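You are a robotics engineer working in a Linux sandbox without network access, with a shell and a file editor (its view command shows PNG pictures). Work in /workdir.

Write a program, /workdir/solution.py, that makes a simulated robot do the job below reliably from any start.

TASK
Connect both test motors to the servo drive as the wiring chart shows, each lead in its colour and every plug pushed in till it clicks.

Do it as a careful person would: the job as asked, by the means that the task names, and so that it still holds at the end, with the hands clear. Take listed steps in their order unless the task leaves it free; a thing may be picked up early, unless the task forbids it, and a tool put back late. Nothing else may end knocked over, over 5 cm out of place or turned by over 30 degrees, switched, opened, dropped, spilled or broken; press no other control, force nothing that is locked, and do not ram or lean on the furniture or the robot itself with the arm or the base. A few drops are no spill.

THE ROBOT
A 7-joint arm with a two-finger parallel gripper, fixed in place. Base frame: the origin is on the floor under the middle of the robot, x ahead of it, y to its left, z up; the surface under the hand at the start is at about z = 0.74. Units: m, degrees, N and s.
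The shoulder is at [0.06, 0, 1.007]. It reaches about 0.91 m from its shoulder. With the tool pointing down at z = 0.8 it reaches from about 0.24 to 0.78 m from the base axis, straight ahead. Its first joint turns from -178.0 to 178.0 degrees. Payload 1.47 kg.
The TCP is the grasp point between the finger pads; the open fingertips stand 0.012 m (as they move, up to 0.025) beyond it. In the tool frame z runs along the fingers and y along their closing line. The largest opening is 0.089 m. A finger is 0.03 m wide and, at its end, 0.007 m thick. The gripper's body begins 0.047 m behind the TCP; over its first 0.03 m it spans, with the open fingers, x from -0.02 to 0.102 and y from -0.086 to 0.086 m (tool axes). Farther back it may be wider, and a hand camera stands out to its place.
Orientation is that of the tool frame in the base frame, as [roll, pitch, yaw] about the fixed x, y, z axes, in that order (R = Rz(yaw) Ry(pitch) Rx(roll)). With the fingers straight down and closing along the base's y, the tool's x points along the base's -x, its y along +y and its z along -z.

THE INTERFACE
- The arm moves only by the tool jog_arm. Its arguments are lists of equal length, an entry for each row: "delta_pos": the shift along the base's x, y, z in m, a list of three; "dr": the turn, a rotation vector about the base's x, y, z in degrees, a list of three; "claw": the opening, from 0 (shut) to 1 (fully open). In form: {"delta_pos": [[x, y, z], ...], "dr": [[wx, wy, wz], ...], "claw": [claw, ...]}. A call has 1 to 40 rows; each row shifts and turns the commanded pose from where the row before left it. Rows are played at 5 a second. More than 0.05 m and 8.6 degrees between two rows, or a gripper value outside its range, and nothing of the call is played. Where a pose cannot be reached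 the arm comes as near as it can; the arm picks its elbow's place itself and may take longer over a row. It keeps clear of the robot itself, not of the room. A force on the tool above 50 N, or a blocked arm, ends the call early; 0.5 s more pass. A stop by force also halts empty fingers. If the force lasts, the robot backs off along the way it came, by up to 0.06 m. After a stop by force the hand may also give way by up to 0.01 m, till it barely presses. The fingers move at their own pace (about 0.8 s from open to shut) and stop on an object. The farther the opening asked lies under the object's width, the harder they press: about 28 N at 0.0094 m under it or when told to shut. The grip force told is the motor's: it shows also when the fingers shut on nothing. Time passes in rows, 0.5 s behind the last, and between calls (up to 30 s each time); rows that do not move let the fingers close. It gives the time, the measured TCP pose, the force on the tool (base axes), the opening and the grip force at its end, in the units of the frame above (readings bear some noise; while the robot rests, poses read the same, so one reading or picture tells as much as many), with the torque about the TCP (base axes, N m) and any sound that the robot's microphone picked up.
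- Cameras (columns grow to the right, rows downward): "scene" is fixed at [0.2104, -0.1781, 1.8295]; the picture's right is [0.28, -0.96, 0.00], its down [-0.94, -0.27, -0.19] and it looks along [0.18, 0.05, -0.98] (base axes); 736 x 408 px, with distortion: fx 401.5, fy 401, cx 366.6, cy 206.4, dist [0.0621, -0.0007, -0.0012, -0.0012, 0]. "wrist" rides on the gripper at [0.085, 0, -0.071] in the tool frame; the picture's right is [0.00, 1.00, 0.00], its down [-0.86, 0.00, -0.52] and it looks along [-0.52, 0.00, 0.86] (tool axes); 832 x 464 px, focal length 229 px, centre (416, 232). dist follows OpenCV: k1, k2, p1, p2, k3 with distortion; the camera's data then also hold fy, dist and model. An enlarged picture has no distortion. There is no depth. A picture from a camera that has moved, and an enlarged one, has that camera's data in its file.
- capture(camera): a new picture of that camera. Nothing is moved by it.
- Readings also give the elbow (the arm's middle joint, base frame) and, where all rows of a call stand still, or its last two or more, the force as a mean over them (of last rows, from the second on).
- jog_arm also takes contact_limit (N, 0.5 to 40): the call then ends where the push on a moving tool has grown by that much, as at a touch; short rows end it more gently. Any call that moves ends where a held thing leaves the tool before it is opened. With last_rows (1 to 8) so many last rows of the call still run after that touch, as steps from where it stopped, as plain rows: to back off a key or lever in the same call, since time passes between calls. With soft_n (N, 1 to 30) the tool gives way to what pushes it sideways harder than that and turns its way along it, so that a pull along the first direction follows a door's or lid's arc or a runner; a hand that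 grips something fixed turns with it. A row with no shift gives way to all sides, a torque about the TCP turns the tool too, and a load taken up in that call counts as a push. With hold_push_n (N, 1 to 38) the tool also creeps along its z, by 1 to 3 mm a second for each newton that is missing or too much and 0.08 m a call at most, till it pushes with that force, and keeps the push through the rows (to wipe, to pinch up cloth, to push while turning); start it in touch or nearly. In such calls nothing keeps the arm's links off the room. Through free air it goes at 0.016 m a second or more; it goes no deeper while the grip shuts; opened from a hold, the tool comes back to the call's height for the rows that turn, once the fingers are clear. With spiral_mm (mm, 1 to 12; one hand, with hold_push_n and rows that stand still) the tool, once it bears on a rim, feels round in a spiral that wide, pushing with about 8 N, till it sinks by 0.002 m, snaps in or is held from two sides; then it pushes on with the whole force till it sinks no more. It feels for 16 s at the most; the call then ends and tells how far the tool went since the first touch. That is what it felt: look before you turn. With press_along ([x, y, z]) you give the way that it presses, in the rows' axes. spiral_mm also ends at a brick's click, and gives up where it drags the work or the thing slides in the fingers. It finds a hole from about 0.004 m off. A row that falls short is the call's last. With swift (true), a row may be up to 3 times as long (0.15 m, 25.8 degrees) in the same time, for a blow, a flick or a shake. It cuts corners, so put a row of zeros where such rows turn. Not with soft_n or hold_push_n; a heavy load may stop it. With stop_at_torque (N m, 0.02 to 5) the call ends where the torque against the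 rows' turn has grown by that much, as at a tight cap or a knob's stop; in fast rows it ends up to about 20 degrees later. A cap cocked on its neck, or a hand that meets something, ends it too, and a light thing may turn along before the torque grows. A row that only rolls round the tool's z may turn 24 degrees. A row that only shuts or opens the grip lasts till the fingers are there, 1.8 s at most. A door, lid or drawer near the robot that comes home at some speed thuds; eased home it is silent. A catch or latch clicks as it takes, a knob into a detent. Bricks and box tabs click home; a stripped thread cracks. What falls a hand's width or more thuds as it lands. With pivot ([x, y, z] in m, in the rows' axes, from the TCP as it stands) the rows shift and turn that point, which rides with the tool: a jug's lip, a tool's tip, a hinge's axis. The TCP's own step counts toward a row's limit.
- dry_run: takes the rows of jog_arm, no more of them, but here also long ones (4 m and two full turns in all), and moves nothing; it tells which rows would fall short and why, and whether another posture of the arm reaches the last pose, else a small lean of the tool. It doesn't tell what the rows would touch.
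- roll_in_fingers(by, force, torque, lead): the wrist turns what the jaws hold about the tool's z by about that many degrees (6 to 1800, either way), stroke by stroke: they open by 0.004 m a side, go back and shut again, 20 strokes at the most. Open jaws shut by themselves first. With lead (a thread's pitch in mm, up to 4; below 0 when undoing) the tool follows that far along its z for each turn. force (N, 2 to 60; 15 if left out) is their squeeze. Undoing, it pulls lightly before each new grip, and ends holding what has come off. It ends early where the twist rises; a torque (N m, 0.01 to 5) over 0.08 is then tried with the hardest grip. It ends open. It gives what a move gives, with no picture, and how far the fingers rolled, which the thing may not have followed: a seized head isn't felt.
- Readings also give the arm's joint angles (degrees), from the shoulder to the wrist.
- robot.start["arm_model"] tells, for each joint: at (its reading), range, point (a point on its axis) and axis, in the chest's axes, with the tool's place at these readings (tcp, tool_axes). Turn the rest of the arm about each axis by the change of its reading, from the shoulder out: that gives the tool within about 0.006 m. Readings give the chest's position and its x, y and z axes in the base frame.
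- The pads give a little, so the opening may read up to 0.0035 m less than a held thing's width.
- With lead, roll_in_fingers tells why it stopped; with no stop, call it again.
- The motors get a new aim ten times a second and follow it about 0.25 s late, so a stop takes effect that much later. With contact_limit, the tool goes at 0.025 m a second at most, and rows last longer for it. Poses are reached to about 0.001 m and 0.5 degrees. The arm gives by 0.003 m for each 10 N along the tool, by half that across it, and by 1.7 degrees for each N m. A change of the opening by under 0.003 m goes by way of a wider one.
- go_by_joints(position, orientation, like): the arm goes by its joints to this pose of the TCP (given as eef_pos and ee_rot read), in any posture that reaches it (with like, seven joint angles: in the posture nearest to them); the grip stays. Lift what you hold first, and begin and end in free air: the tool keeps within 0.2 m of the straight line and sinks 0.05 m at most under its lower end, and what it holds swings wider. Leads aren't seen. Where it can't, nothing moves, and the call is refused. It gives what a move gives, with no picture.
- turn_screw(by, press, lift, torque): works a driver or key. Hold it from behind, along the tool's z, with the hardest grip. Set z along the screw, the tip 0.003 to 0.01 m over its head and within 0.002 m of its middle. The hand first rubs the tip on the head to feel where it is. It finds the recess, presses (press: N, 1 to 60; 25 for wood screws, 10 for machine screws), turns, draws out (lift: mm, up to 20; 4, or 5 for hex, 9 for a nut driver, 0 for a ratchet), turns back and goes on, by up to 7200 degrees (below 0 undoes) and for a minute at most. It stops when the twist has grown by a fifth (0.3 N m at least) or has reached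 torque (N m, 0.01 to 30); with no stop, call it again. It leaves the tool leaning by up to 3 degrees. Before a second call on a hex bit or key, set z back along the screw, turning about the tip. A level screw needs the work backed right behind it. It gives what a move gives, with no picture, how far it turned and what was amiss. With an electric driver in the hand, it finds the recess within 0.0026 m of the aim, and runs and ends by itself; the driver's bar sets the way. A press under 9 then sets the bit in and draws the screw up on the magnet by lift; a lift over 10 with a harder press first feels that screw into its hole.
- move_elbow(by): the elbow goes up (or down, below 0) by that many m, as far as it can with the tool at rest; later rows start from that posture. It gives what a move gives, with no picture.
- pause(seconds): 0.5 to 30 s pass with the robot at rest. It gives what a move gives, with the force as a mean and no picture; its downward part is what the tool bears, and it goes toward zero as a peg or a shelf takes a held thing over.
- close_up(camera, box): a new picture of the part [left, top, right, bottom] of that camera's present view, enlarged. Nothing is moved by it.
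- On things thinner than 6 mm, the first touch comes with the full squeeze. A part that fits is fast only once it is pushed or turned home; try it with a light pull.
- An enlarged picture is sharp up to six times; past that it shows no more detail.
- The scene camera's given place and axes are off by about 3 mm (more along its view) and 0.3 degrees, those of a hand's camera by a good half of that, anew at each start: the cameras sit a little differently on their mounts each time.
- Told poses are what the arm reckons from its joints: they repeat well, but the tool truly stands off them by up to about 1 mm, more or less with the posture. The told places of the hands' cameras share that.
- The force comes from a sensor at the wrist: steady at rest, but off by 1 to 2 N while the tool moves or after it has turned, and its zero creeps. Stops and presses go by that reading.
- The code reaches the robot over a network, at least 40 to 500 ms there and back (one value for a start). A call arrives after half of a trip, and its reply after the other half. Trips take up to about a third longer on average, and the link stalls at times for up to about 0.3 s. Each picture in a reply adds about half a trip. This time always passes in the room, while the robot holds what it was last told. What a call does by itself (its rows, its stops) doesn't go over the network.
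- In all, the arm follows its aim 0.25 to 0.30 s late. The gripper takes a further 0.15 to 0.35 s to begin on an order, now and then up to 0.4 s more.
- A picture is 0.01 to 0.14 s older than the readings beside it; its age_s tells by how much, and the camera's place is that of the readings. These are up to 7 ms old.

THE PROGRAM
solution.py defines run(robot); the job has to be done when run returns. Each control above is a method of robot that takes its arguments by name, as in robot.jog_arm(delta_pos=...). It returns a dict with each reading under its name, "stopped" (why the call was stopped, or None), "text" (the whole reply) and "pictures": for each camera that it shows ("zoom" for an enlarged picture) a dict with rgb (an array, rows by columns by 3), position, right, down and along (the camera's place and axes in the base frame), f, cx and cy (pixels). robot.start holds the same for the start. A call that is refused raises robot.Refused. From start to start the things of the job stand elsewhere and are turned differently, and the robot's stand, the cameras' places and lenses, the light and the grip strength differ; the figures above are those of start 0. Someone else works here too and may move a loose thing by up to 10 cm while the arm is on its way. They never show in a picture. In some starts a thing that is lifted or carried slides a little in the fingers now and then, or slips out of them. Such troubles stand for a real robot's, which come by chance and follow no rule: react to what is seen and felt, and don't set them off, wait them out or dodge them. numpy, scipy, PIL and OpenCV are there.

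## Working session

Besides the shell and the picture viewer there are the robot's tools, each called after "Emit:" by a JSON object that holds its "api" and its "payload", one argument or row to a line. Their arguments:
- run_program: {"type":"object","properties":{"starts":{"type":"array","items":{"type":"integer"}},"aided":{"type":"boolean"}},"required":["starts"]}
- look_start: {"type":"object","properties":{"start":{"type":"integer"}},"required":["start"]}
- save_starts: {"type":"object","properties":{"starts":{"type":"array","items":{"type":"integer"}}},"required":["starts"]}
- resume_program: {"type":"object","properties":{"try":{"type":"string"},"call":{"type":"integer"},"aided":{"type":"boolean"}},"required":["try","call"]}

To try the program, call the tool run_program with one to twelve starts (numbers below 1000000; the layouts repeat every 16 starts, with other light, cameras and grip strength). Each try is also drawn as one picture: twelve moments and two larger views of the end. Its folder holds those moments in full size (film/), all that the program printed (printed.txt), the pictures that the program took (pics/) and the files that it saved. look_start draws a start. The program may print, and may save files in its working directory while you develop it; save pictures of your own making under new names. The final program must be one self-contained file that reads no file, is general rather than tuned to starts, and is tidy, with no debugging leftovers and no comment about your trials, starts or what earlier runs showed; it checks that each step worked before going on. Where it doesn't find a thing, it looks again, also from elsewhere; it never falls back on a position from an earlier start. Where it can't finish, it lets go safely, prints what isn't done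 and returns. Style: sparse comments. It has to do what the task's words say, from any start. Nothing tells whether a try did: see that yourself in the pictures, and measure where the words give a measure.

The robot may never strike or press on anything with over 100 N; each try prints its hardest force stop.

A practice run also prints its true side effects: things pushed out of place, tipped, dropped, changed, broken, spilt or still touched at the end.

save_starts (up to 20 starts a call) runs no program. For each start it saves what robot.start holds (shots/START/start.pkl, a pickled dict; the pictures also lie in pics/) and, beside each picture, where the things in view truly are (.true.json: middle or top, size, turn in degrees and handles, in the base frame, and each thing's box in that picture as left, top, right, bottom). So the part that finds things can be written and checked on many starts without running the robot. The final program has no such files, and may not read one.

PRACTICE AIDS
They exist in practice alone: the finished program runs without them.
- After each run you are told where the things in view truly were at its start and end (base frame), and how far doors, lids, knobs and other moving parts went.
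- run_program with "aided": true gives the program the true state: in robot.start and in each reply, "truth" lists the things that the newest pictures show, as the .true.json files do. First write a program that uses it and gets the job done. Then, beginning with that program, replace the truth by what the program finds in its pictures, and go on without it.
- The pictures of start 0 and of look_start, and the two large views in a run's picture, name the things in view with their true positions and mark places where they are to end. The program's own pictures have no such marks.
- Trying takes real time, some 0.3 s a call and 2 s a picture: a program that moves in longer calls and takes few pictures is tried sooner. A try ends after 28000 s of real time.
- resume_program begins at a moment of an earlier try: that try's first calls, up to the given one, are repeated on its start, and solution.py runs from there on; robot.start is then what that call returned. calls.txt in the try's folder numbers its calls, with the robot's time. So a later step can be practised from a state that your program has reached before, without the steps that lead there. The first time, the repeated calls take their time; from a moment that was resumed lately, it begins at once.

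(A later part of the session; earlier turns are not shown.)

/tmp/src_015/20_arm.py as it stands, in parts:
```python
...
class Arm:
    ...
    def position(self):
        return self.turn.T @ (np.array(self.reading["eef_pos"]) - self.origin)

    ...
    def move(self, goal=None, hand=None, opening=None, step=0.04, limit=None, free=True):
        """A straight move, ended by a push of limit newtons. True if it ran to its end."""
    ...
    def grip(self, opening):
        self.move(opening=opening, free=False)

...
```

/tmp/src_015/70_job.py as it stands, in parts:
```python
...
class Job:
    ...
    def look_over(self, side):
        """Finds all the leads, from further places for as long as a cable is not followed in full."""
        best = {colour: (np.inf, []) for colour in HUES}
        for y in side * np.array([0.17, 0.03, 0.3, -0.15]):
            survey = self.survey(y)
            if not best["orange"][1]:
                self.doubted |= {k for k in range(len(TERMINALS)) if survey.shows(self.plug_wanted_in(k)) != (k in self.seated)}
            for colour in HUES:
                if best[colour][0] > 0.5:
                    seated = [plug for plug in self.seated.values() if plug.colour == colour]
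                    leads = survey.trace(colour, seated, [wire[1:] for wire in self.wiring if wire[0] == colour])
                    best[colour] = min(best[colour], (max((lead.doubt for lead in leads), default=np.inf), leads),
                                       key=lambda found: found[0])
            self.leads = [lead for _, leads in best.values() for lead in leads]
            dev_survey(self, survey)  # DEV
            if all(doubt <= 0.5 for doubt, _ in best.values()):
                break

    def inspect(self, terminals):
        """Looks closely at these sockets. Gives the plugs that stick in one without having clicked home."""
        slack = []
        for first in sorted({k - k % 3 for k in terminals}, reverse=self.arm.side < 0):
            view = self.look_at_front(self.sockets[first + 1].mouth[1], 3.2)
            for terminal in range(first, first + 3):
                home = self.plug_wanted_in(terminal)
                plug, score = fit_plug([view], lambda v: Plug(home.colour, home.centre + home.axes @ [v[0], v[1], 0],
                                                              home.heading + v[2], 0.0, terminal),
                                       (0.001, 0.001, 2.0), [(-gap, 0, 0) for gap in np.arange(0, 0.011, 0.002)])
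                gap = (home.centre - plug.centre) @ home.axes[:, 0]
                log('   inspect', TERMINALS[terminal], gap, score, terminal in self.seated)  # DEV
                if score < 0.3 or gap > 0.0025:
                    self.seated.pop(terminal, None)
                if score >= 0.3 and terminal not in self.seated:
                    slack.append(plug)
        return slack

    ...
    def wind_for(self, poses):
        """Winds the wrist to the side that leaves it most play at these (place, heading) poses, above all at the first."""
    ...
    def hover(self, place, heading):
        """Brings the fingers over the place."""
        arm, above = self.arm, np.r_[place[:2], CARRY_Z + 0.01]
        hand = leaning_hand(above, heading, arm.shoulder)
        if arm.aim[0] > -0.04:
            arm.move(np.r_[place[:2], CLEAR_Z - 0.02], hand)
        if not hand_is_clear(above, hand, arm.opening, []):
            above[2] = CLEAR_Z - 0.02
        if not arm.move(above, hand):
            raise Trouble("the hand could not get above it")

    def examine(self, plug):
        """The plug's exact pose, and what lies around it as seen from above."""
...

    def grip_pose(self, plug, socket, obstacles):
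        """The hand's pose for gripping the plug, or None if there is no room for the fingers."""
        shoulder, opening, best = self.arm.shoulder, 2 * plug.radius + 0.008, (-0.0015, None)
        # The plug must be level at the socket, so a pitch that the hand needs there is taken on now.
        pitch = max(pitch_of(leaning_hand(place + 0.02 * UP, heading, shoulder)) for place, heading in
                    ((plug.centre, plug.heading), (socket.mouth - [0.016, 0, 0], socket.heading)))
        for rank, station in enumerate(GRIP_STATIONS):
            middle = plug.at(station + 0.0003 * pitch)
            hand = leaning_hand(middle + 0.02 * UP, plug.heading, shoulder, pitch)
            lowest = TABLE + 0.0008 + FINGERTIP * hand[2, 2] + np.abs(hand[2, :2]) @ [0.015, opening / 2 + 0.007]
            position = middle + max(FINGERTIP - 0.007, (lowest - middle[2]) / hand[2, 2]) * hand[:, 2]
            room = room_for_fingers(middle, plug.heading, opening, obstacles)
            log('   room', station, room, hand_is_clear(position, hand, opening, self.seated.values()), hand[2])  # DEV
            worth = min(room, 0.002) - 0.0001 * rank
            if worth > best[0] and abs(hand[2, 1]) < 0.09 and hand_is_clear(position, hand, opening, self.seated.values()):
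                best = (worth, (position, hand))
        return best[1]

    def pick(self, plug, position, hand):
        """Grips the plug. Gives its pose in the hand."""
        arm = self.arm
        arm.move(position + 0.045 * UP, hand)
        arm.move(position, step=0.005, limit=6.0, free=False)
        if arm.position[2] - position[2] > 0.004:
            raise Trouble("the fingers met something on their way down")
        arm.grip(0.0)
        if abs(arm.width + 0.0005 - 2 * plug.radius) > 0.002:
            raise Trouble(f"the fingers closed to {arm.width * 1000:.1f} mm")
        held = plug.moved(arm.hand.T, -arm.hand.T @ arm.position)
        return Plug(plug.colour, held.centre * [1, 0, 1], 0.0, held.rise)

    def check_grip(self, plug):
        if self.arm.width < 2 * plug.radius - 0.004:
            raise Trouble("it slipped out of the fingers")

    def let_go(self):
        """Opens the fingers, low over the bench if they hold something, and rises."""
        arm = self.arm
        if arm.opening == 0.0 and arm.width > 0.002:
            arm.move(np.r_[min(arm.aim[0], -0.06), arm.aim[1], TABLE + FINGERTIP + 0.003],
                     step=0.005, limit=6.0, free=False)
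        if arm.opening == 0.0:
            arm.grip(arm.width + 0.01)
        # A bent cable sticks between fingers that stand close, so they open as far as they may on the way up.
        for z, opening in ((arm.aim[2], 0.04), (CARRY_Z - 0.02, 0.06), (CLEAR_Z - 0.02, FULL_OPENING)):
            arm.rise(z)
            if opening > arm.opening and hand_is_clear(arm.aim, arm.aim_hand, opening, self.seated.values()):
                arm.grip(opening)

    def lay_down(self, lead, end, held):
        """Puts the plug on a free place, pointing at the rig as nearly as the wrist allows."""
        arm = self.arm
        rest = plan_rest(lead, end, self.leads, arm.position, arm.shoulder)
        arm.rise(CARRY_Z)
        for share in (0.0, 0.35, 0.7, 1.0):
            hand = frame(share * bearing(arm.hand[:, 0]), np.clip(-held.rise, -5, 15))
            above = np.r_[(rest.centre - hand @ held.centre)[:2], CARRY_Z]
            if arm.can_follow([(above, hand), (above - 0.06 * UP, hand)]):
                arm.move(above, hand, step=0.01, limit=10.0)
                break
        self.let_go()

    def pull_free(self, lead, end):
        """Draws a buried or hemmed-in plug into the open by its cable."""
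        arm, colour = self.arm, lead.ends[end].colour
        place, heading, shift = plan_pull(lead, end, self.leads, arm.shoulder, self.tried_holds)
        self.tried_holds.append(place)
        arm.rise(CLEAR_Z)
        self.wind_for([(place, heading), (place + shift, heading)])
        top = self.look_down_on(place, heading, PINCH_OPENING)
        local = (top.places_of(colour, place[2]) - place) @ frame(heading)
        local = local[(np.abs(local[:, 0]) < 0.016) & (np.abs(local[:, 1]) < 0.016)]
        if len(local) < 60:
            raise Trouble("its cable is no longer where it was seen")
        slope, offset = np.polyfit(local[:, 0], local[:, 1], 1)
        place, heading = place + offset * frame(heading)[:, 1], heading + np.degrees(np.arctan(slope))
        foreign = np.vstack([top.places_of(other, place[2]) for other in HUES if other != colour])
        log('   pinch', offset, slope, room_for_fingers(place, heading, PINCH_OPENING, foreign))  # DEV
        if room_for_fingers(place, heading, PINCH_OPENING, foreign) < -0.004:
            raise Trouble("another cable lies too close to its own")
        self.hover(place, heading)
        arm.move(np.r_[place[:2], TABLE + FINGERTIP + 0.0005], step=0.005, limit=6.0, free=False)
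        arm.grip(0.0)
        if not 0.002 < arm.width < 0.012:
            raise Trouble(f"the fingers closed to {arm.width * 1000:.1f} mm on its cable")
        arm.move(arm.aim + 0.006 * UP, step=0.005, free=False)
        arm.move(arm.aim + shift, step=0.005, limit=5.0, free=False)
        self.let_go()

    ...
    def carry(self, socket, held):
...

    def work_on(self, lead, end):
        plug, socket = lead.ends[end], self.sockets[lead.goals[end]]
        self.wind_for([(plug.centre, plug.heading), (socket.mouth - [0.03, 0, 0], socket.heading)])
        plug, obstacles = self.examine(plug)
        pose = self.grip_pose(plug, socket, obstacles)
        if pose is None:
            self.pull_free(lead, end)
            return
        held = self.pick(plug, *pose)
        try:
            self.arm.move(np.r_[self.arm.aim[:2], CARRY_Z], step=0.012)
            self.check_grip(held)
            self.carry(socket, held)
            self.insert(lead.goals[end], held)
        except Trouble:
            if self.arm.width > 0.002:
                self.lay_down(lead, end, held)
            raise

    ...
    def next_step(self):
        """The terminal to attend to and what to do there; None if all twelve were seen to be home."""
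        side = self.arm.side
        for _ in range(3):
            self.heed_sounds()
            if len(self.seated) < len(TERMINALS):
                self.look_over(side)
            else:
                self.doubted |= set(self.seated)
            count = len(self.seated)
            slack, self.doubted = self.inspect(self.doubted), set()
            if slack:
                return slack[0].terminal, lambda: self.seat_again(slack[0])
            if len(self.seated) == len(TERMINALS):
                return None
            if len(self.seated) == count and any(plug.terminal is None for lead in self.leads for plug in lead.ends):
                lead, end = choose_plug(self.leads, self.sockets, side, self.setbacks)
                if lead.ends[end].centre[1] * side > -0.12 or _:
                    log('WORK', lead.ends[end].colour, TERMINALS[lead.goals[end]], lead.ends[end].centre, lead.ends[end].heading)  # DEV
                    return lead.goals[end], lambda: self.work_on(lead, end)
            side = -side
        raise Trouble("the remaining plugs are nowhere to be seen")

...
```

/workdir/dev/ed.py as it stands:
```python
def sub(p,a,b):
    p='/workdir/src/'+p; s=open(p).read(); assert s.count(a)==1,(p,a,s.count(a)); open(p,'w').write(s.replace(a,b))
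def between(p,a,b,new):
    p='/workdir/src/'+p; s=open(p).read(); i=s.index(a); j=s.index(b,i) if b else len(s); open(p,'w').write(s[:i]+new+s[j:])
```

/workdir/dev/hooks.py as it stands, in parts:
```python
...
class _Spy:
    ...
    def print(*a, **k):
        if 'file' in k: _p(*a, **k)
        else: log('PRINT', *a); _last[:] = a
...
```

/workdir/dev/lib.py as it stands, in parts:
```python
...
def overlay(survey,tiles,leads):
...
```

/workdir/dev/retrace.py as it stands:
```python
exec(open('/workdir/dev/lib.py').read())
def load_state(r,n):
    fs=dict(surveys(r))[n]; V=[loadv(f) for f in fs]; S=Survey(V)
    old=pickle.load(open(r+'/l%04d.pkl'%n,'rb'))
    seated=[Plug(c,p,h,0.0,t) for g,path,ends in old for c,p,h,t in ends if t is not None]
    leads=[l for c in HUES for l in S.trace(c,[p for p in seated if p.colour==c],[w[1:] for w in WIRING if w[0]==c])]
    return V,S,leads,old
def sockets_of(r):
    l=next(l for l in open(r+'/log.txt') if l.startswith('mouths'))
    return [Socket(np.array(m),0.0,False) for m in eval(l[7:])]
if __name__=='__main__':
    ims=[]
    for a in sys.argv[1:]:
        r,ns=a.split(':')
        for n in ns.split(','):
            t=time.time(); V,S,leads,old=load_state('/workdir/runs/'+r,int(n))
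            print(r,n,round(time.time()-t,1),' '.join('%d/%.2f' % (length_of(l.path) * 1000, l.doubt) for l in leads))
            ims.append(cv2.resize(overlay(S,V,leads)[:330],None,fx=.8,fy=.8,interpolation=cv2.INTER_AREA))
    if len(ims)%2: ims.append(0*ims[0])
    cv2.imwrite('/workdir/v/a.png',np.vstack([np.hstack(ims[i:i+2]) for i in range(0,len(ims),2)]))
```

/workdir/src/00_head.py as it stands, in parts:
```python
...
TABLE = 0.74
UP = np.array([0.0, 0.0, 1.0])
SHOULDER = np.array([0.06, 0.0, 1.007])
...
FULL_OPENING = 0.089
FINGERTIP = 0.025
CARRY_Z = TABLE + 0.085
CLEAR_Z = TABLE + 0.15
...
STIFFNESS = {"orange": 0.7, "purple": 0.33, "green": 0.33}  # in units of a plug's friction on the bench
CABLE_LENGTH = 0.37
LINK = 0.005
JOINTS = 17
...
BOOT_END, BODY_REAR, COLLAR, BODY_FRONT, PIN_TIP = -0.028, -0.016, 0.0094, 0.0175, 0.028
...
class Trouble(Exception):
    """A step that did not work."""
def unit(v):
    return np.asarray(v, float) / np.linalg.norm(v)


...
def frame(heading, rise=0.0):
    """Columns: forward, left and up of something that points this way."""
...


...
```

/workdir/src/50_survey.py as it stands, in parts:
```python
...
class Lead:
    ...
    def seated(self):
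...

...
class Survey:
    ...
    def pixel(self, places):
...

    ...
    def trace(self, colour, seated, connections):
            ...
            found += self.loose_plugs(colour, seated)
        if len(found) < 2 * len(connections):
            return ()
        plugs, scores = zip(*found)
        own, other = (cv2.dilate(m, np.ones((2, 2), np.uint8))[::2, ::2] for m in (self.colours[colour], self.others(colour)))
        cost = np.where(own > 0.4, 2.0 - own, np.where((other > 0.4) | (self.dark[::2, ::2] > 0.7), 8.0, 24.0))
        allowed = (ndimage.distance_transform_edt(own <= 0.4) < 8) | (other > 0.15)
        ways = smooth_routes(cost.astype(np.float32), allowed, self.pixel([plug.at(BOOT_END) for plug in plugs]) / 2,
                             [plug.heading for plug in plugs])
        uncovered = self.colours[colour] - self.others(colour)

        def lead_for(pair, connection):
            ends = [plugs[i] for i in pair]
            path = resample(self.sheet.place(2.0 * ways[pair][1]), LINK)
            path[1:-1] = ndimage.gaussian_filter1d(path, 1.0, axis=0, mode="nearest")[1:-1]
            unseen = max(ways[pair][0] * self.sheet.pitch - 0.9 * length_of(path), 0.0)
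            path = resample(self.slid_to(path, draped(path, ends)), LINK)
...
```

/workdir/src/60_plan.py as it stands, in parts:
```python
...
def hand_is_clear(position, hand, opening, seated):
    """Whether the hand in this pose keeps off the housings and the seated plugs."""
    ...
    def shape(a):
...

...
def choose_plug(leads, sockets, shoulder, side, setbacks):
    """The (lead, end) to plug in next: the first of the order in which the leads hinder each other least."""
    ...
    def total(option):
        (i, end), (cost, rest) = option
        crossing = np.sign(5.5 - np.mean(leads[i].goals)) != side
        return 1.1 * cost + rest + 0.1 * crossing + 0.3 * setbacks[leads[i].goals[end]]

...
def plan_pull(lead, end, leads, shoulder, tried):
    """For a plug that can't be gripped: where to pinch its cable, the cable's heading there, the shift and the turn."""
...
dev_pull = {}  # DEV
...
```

View /workdir/v/a.png

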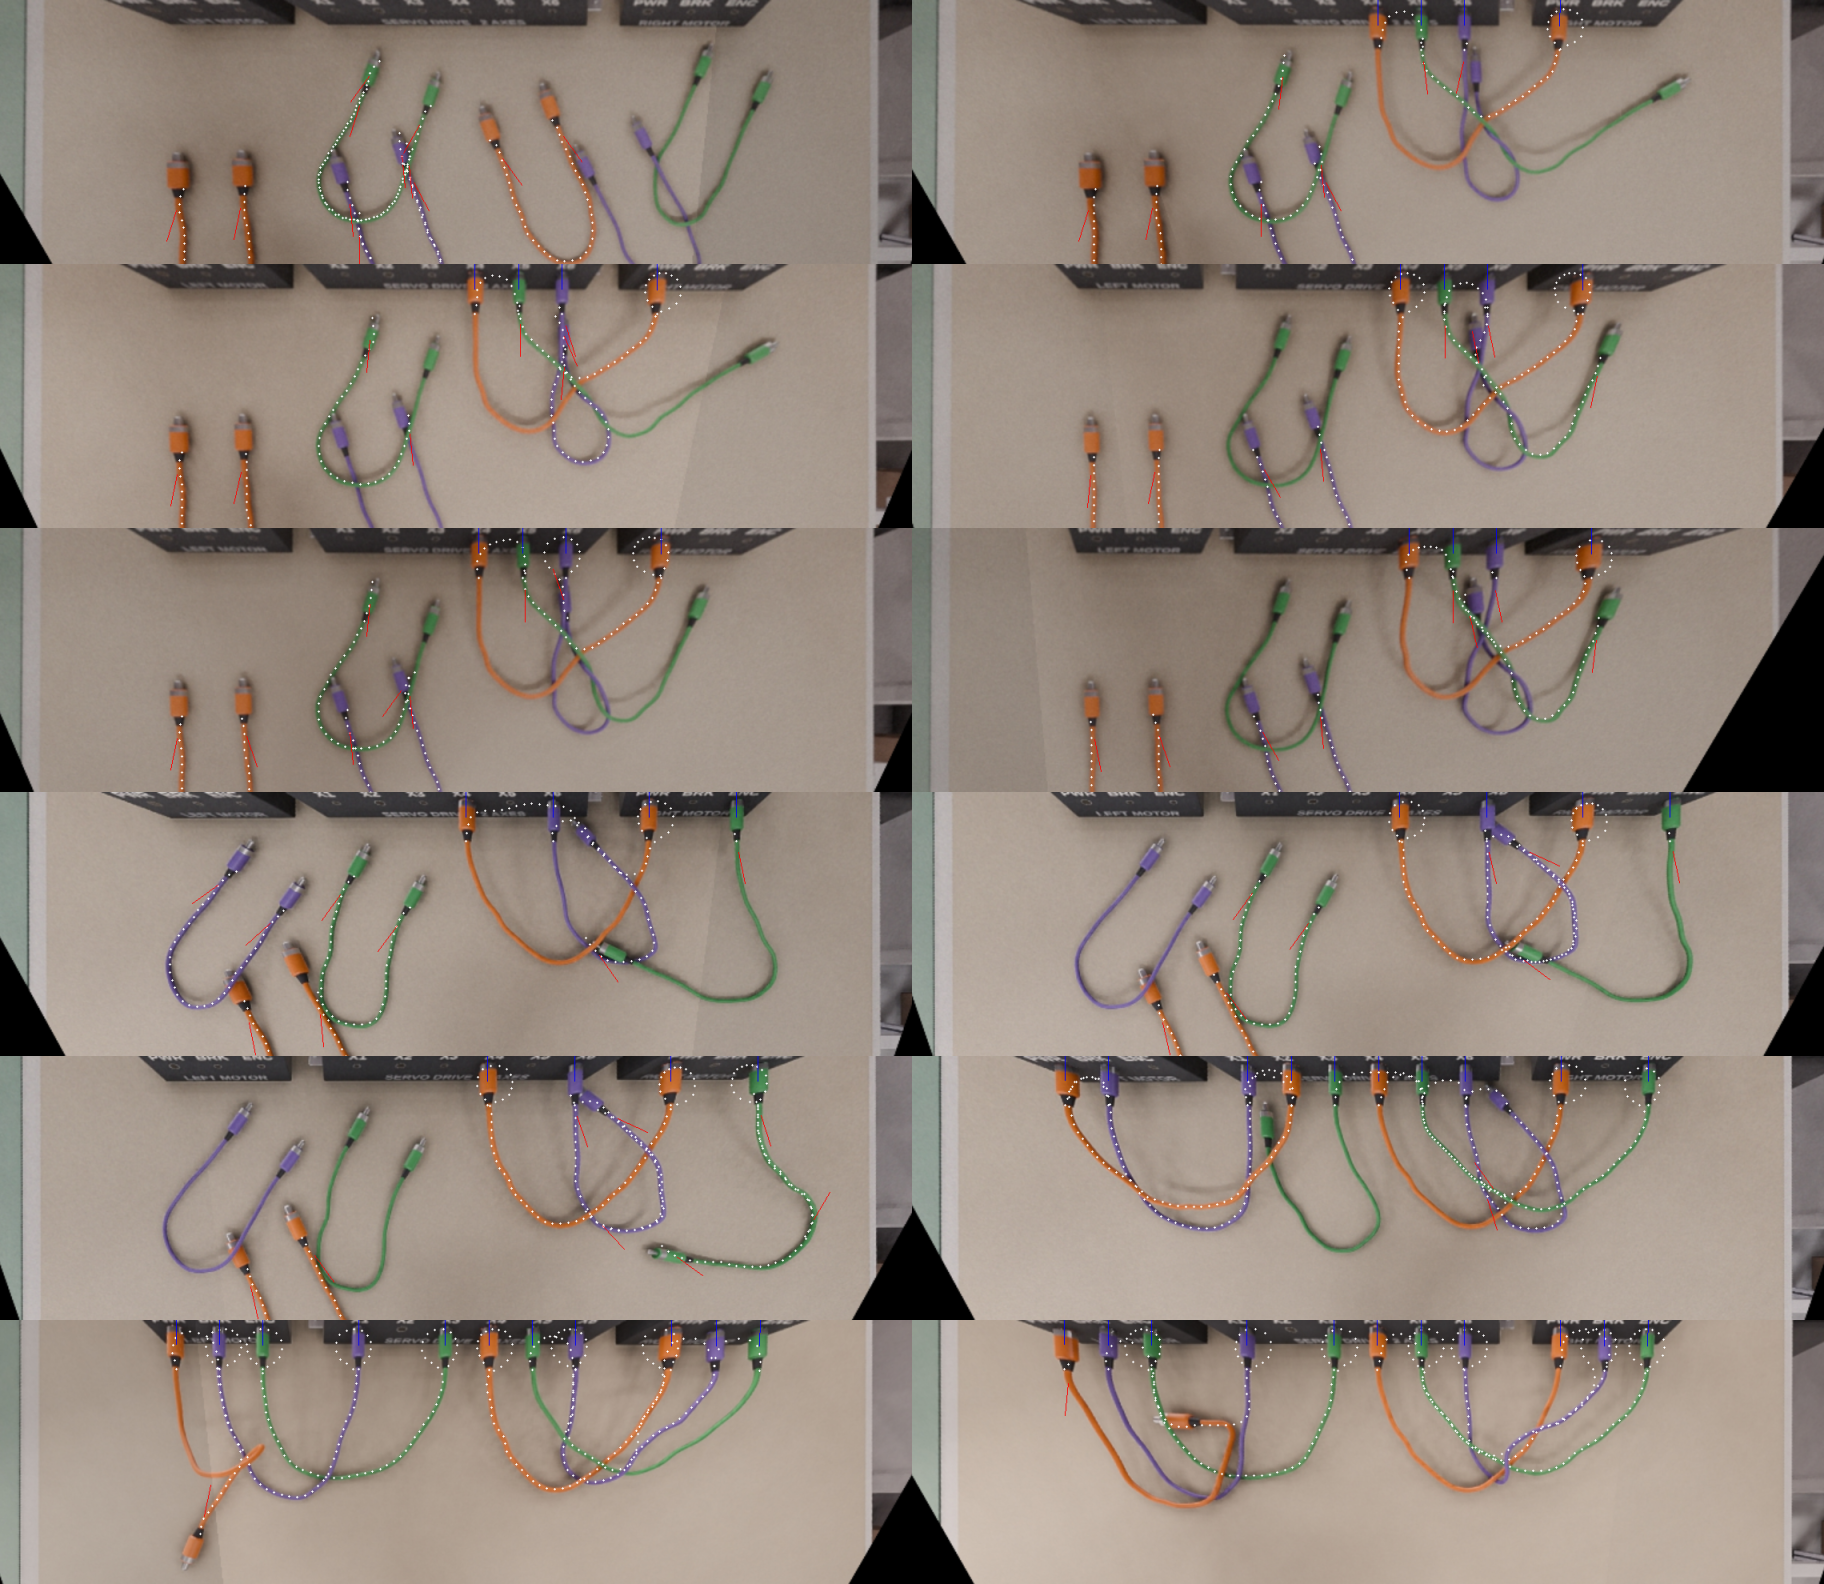

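```bash
cd /workdir && sed -i 's/\[plug.heading for plug in plugs\])/[plug.heading + 180 for plug in plugs])/' src/50_survey.py; python3 dev/retrace.py 015_start18:32,115,118,146,149,152 015_start4:213,248,286,618 015_start22:358,386
```

```text
015_start18 32 1.5 378/0.28 375/-0.08 380/0.12 375/0.16 375/-0.07 379/0.03
015_start18 115 1.3 378/0.29 387/0.16 380/0.10 366/0.30 374/-0.13 383/0.12
015_start18 118 1.3 372/0.09 382/0.10 372/-0.02 372/0.60 376/-0.12 382/0.15
015_start18 146 1.4 371/-0.14 380/0.04 370/-0.03 389/0.55 381/-0.15 381/0.10
015_start18 149 1.2 372/-0.07 384/0.04 374/-0.03 378/0.57 375/-0.15 384/0.03
015_start18 152 1.4 372/-0.11 382/0.03 370/0.09 396/0.45 384/-0.16 381/0.20
015_start4 213 1.8 377/0.02 383/0.00 366/0.13 381/0.07 373/-0.21 380/-0.23
015_start4 248 1.6 373/-0.07 386/0.01 375/-0.03 394/0.40 377/-0.24 377/-0.13
015_start4 286 1.5 369/-0.07 385/0.00 375/-0.02 401/0.35 376/-0.25 374/0.04
015_start4 618 1.3 393/0.03 383/0.00 386/0.08 380/0.06 377/-0.10 386/0.01
015_start22 358 0.8 219/0.99 385/0.00 377/0.02 347/0.04 381/0.03 387/0.04
015_start22 386 1.0 391/0.11 382/0.05 380/0.00 291/0.50 382/0.01 384/0.09
```

View /workdir/v/a.png

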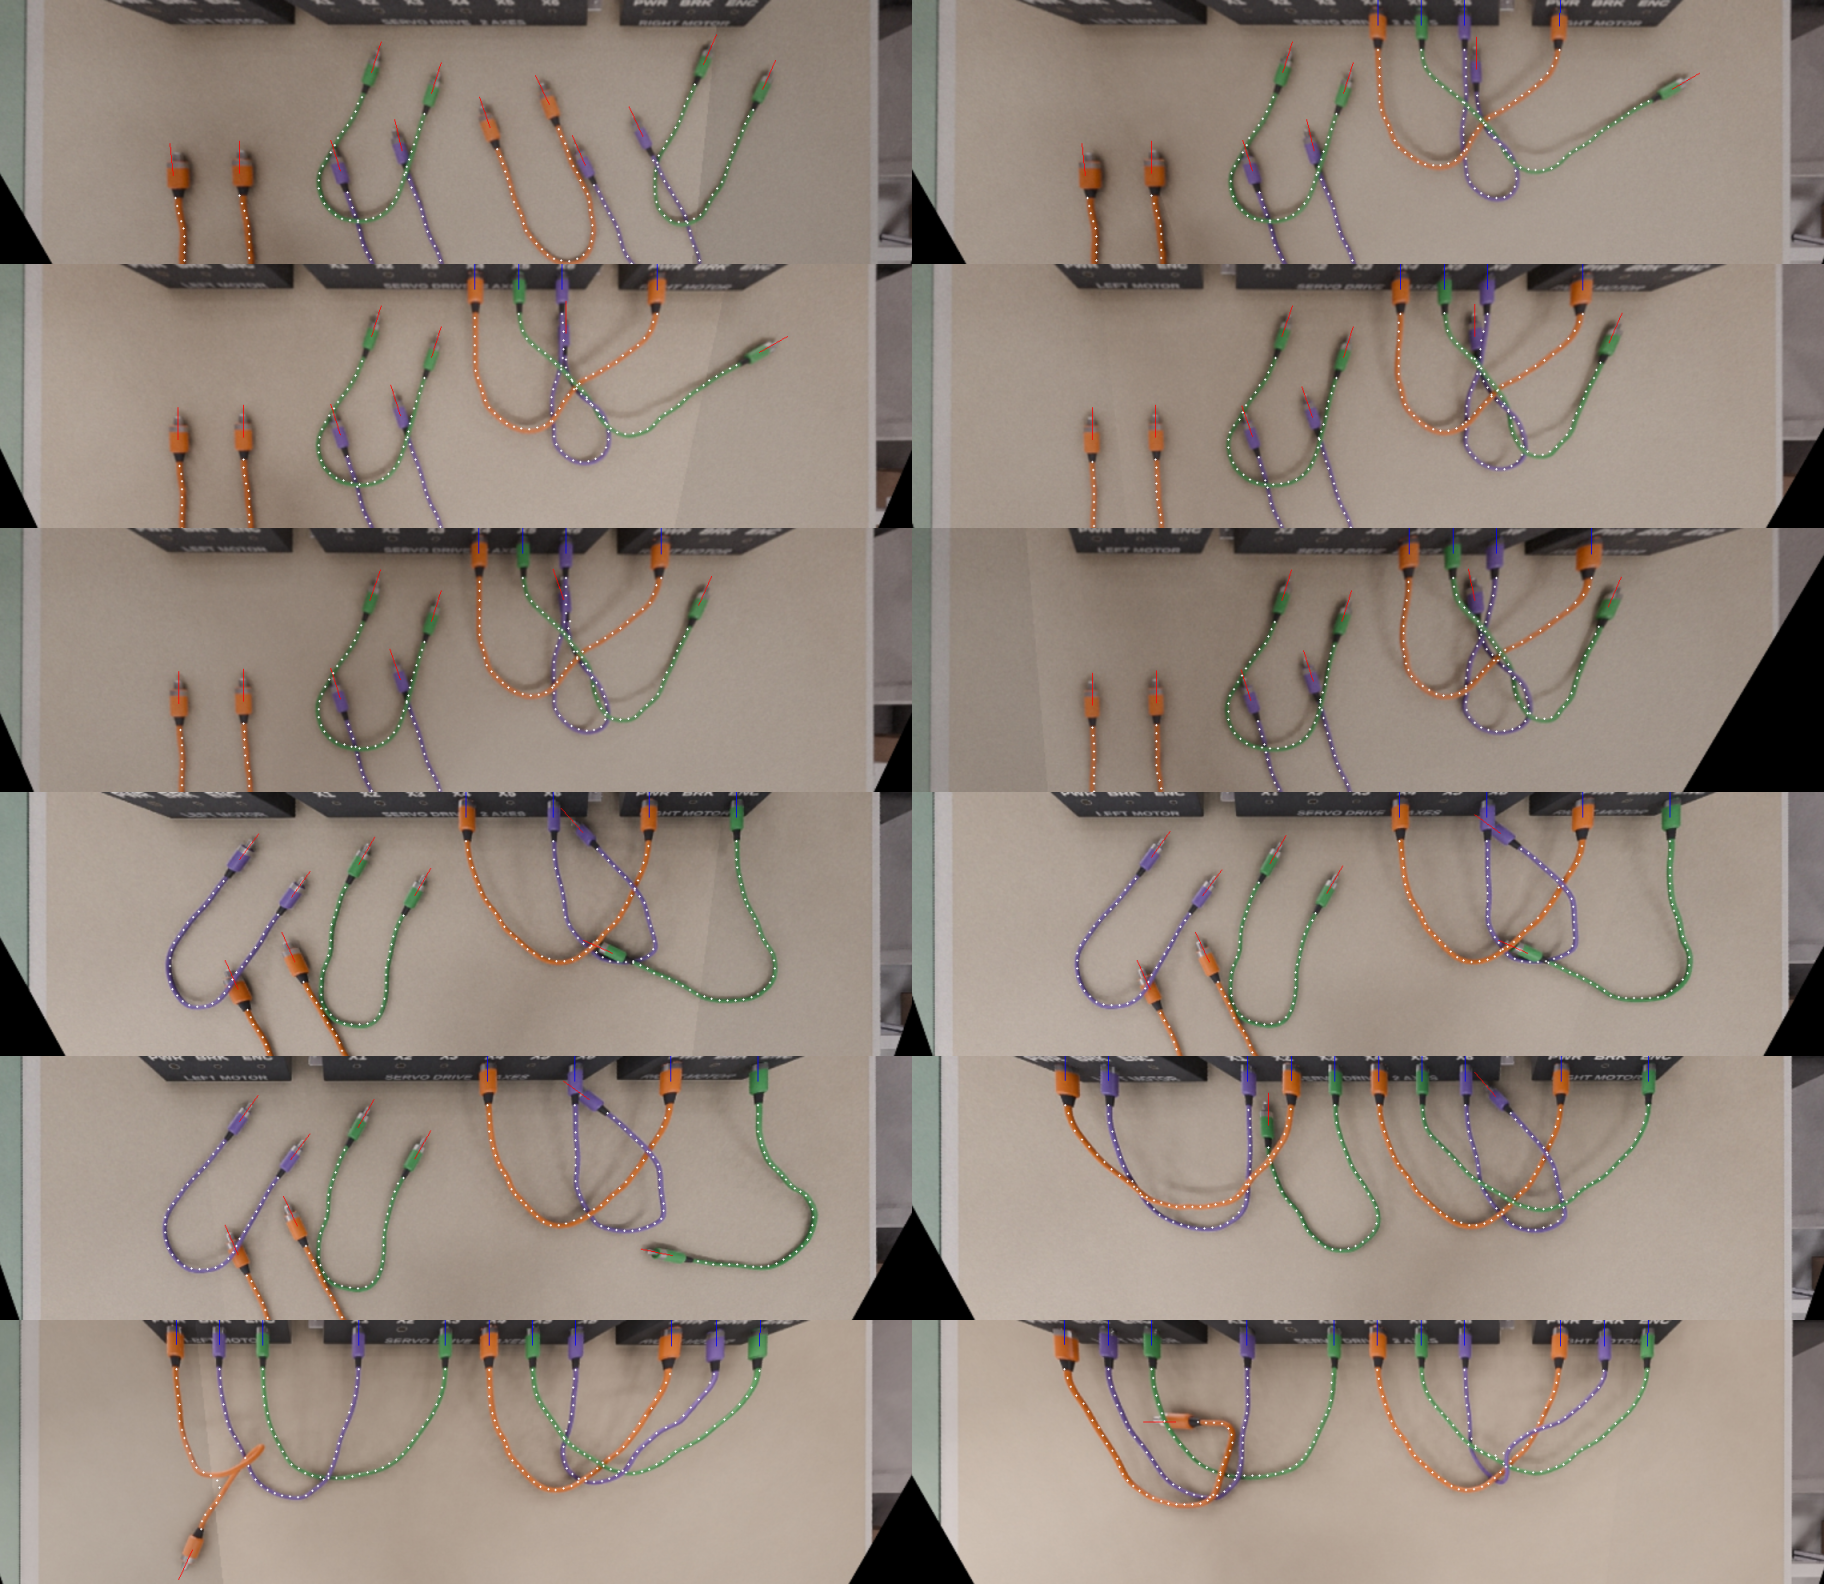

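```bash
cd /workdir && cat > /tmp/e.py <<'EOF'
exec(open('/workdir/dev/ed.py').read())
sub('00_head.py','CABLE_LENGTH = 0.37\n','CABLE_LENGTH = 0.377\n')
sub('70_job.py','''                    best[colour] = min(best[colour], (max((lead.doubt for lead in leads), default=np.inf), leads),
                                       key=lambda found: found[0])
''','''                    doubt = max((lead.doubt * (len(lead.seated) < 2) for lead in leads), default=np.inf)
                    best[colour] = min(best[colour], (doubt, leads), key=lambda found: found[0])
''')
sub('70_job.py','gap > 0.0025:','gap > 0.0035:')
sub('70_job.py','''        if arm.aim[0] > -0.04:
            arm.move(np.r_[place[:2], CLEAR_Z - 0.02], hand)
''','''        arm.move(np.r_[place[:2], CLEAR_Z - 0.01], hand)
''')
between('70_job.py','    def grip_pose','        # The plug must be level','''    def grip_pose(self, plug, socket, obstacles, leeway):
        """The hand's pose for gripping the plug, or None if the fingers would overlap things by more than leeway."""
        shoulder, opening, best = self.arm.shoulder, 2 * plug.radius + 0.008, (-leeway, None)
''')
sub('70_job.py','''        arm.move(position + 0.045 * UP, hand)
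''','''        arm.move(np.r_[position[:2], arm.aim[2]], hand)
''')
sub('70_job.py','''        if arm.position[2] - position[2] > 0.004:
''','''        if arm.position[2] - position[2] > plug.radius - 0.002:
''')
between('70_job.py','    def let_go','    def lay_down','''    def lift(self, plug, obstacles):
        """Lifts a gripped plug, having first drawn its nose out from under whatever lies across it."""
        arm, axes = self.arm, frame(plug.heading)
        along, aside, _ = ((obstacles - plug.centre) @ axes).T
        across = along[(along > 0) & (along < PIN_TIP + 0.008) & (np.abs(aside) < plug.radius + 0.002)]
        if len(across) > 5:
            log('   back out', len(across), across.min())  # DEV
            arm.move(arm.aim + 0.002 * UP, free=False)
            arm.move(arm.aim - (PIN_TIP + 0.015 - across.min()) * axes[:, 0], step=0.005, limit=5.0, free=False)
        arm.move(np.r_[arm.aim[:2], CARRY_Z], step=0.005, limit=7.0)
        self.check_grip(plug)

    def let_go(self):
        """Opens the fingers, low over the bench if they hold something, and rises."""
        arm = self.arm
        if arm.opening == 0.0 and arm.width > 0.002:
            arm.move(np.r_[min(arm.aim[0], -0.06), arm.aim[1], TABLE + FINGERTIP + 0.003],
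                     step=0.005, limit=6.0, free=False)
        if arm.opening == 0.0:
            arm.grip(arm.width + 0.01)
        # A bent cable sticks between fingers that stand close, so they open as far as they may on the way up.
        for opening, z in ((0.03, CARRY_Z - 0.03), (0.05, CARRY_Z + 0.01), (FULL_OPENING, TABLE + 0.23)):
            if opening > arm.opening and hand_is_clear(arm.aim, arm.aim_hand, opening, self.seated.values()):
                arm.grip(opening)
            self.withdraw(z)

    def withdraw(self, z):
        """Rises, and gives way to a cable that has caught on a finger until it drops off."""
        arm = self.arm
        for _ in range(6):
            if arm.aim[2] > z - 0.002 or arm.move(np.r_[arm.aim[:2], z], step=0.005, limit=3.5):
                return
            log('   snag', arm.force)  # DEV
            way = unit(arm.force * [1, 1, 0] + [0.5, 0, 0])
            for shift in (0.025 * way - 0.015 * UP, 0.025 * way, 0.025 * way * [0, 1, 0]):
                goal = np.maximum(arm.aim + shift, [-1, -1, TABLE + FINGERTIP + 0.02])
                if hand_is_clear(goal, arm.aim_hand, arm.opening, self.seated.values()):
                    arm.move(goal, step=0.01, free=False)
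                    break

''')
sub('70_job.py','''        place, heading, shift = plan_pull(''','''        place, heading, shift, turn = plan_pull(''')
sub('70_job.py','''(place + shift, heading)])''','''(place + shift, heading + turn)])''')
sub('70_job.py','''        arm.move(arm.aim + shift, step=0.005, limit=5.0, free=False)''','''        arm.move(arm.aim + shift, frame(turn) @ arm.aim_hand, step=0.005, limit=5.0, free=False)''')
between('70_job.py','    def work_on','            self.carry(socket, held)','''    def work_on(self, lead, end):
        plug, socket, setbacks = lead.ends[end], self.sockets[lead.goals[end]], self.setbacks[lead.goals[end]]
        self.wind_for([(plug.centre, plug.heading), (socket.mouth - [0.03, 0, 0], socket.heading)])
        try:
            plug, obstacles = self.examine(plug)
            pose = self.grip_pose(plug, socket, obstacles, 0.007 if setbacks % 3 == 2 else 0.0015)
        except Trouble:
            if setbacks % 2 == 0:
                raise
            pose = None
        if pose is None or setbacks % 4 == 3:
            self.pull_free(lead, end)
            raise Trouble("it had to be drawn into the open first")
        held = self.pick(plug, *pose)
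        try:
            self.lift(plug, obstacles)
''')
sub('70_job.py','choose_plug(self.leads, self.sockets, side, self.setbacks)','choose_plug(self.leads, self.sockets, self.arm.shoulder, side, self.setbacks)')
sub('70_job.py','for _ in range(3):\n            self.heed','for attempt in range(3):\n            self.heed')
sub('70_job.py','> -0.12 or _:','> -0.12 or attempt:')
sub('60_plan.py','0.3 * setbacks[leads[i].goals[end]]','0.3 * max(setbacks[leads[i].goals[end]] - 2, 0)')
EOF
python3 /tmp/e.py; cat > dev/replan.py <<'EOF'
exec(open('/workdir/dev/retrace.py').read().replace("__name__=='__main__'","0"))
ims=[]
def log(*a): print(*[np.round(x, 3).tolist() if isinstance(x, (np.ndarray, float, np.floating)) else x for x in a])
for a in sys.argv[1:]:
    r,ns=a.split(':'); r='/workdir/runs/'+r
    for n in ns.split(','):
        n,_,term=n.partition('/')
        V,S,leads,old=load_state(r,int(n)); sh=V[0].turn.T@(SHOULDER-V[0].origin); t=time.time()
        if not term:
            choose_plug(leads,sockets_of(r),sh,-1,Counter()); print(time.time()-t); continue
        lead=next(l for l in leads if int(term) in l.goals); e=lead.goals.index(int(term))
        place,h,shift,turn=plan_pull(lead,e,leads,sh,[]); print(time.time()-t)
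        im=overlay(S,V,[dev_pull['best']]); H,W=S.sheet.size[0]*1.5,S.sheet.size[1]*1.5
        px=lambda p:(int(W-90-S.pixel(p)[1]*1.5),int(H-S.pixel(p)[0]*1.5))
        cv2.arrowedLine(im,px(place),px(place+shift),(255,0,0),2)
        c=int(np.clip(px(place)[0],225,im.shape[1]-225)); ims.append(im[:380,c-225:c+225])
if ims:
    while len(ims)%4: ims.append(0*ims[0])
    cv2.imwrite('/workdir/v/a.png',np.vstack([np.hstack(ims[i:i+4]) for i in range(0,len(ims),4)]))
EOF
python3 dev/replan.py 015_start18:32,94,94/10,115/10,196/10 015_start4:32,115,135/7,159/7,286/10,618/2 015_start22:32,116,136/7,272/3,315,335/4 015_start24:115,136/7 015_start19:94/9
```

```text
   plan {'left PWR': (0.0, 4.86), 'X2': (0.0, 5.56), 'X4': (0.0, 4.32), 'right PWR': (0.0, 4.75), 'left BRK': (0.74, 5.24), 'X1': (1.47, 6.25), 'X6': (1.25, 6.05), 'right BRK': (0.55, 6.44), 'X3': (0.0, 4.42), 'left ENC': (0.0, 4.41), 'X5': (0.4, 5.24), 'right ENC': (0.02, 4.8)}
0.4673285484313965
   plan {'left PWR': (0.05, 4.28), 'X2': (0.05, 4.98), 'left BRK': (0.79, 4.54), 'X1': (1.52, 5.82), 'right BRK': (1.24, 5.2), 'X3': (0.05, 3.84), 'left ENC': (0.05, 3.83), 'X5': (0.64, 3.69), 'right ENC': (0.07, 4.61)}
0.5153975486755371
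   pull 0.004 [-0.222, -0.219, 0.743] -61.409 [-0.018, 0.103, 0.0] -21.338 6 -0.001 0.029 414.549
3.5741333961486816
   pull 0.002 [-0.203, -0.185, 0.743] -23.164 [-0.023, -0.009, 0.0] -22.081 7 -0.0 0.012 548.086
1.6930217742919922
   pull -0.009 [-0.201, -0.2, 0.743] -61.884 [0.125, 0.0, 0.0] 100.589 8 -0.001 -0.008 2497.613
1.4838387966156006
   plan {'X2': (0.15, 4.55), 'left PWR': (0.27, 4.35), 'X4': (0.0, 3.2), 'right PWR': (0.0, 3.31), 'X1': (0.0, 4.31), 'left BRK': (0.0, 3.42), 'right BRK': (0.31, 3.13), 'X6': (0.33, 3.23), 'X3': (0.0, 3.25), 'left ENC': (0.0, 3.87), 'X5': (0.42, 4.05), 'right ENC': (0.08, 3.3)}
0.47837114334106445
   plan {'X2': (0.15, 3.97), 'left PWR': (0.25, 3.68), 'X1': (0.0, 3.73), 'left BRK': (0.0, 2.79), 'X3': (0.0, 2.63), 'left ENC': (0.0, 3.24), 'right ENC': (0.02, 2.53), 'X5': (1.1, 2.65)}
0.20868492126464844
   pull 0.008 [-0.098, -0.26, 0.743] -10.905 [-0.015, 0.084, 0.0] 16.379 2 -0.001 -0.006 528.689
2.300645589828491
   pull 0.013 [-0.2, -0.262, 0.743] 36.894 [-0.063, -0.108, 0.0] 50.673 5 0.001 0.032 755.372
2.9635660648345947
   pull 0.017 [-0.113, -0.258, 0.743] 15.753 [-0.065, 0.055, 0.0] -25.452 5 0.001 0.006 363.407
2.42807674407959
   pull 0.018 [-0.149, 0.104, 0.743] 35.301 [-0.065, -0.055, 0.0] 30.83 4 0.003 0.031 426.243
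3.273289680480957
   plan {'X2': (0.0, 4.47), 'left PWR': (0.0, 3.34), 'X4': (0.0, 3.46), 'right PWR': (0.0, 3.77), 'X1': (2.0, 4.15), 'left BRK': (0.67, 3.26), 'X6': (0.0, 3.03), 'right BRK': (0.0, 3.03), 'X3': (0.0, 3.44), 'left ENC': (0.0, 3.25), 'X5': (0.56, 5.0), 'right ENC': (0.0, 3.59)}
0.5130133628845215
   plan {'X2': (0.0, 4.3), 'left PWR': (0.0, 2.82), 'X1': (2.06, 3.93), 'left BRK': (0.67, 3.04), 'left ENC': (0.0, 3.22), 'X3': (0.0, 2.82), 'X5': (0.0, 2.72), 'right ENC': (0.0, 2.74)}
0.19424819946289062
   pull 0.024 [-0.168, -0.292, 0.743] 44.333 [-0.034, -0.029, 0.0] 9.26 2 0.005 0.032 178.054
4.097479343414307
   pull 0.025 [-0.213, 0.174, 0.743] -46.844 [-0.034, 0.029, 0.0] -8.107 2 0.005 0.027 94.45
3.6943347454071045
   plan {'left PWR': (0.0, 2.34), 'X2': (0.0, 0.2)}
0.05424976348876953
   pull 0.011 [-0.186, 0.284, 0.743] -12.748 [-0.025, 0.143, 0.0] -66.804 6 0.0 0.033 932.897
2.9573447704315186
   plan {'X2': (0.0, 4.02), 'left PWR': (0.0, 2.74), 'X1': (0.0, 2.26), 'left BRK': (0.01, 2.43), 'X3': (0.32, 2.31), 'left ENC': (0.19, 2.67), 'right ENC': (0.0, 2.51), 'X5': (0.0, 2.16)}
0.20252013206481934
   pull 0.021 [-0.155, -0.302, 0.743] 18.434 [-0.033, -0.056, 0.0] 24.066 3 0.004 0.027 341.223
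3.655599594116211
   pull 0.024 [-0.141, -0.094, 0.743] -34.194 [-0.034, 0.029, 0.0] -13.213 2 0.005 0.027 127.617
3.5414793491363525
```

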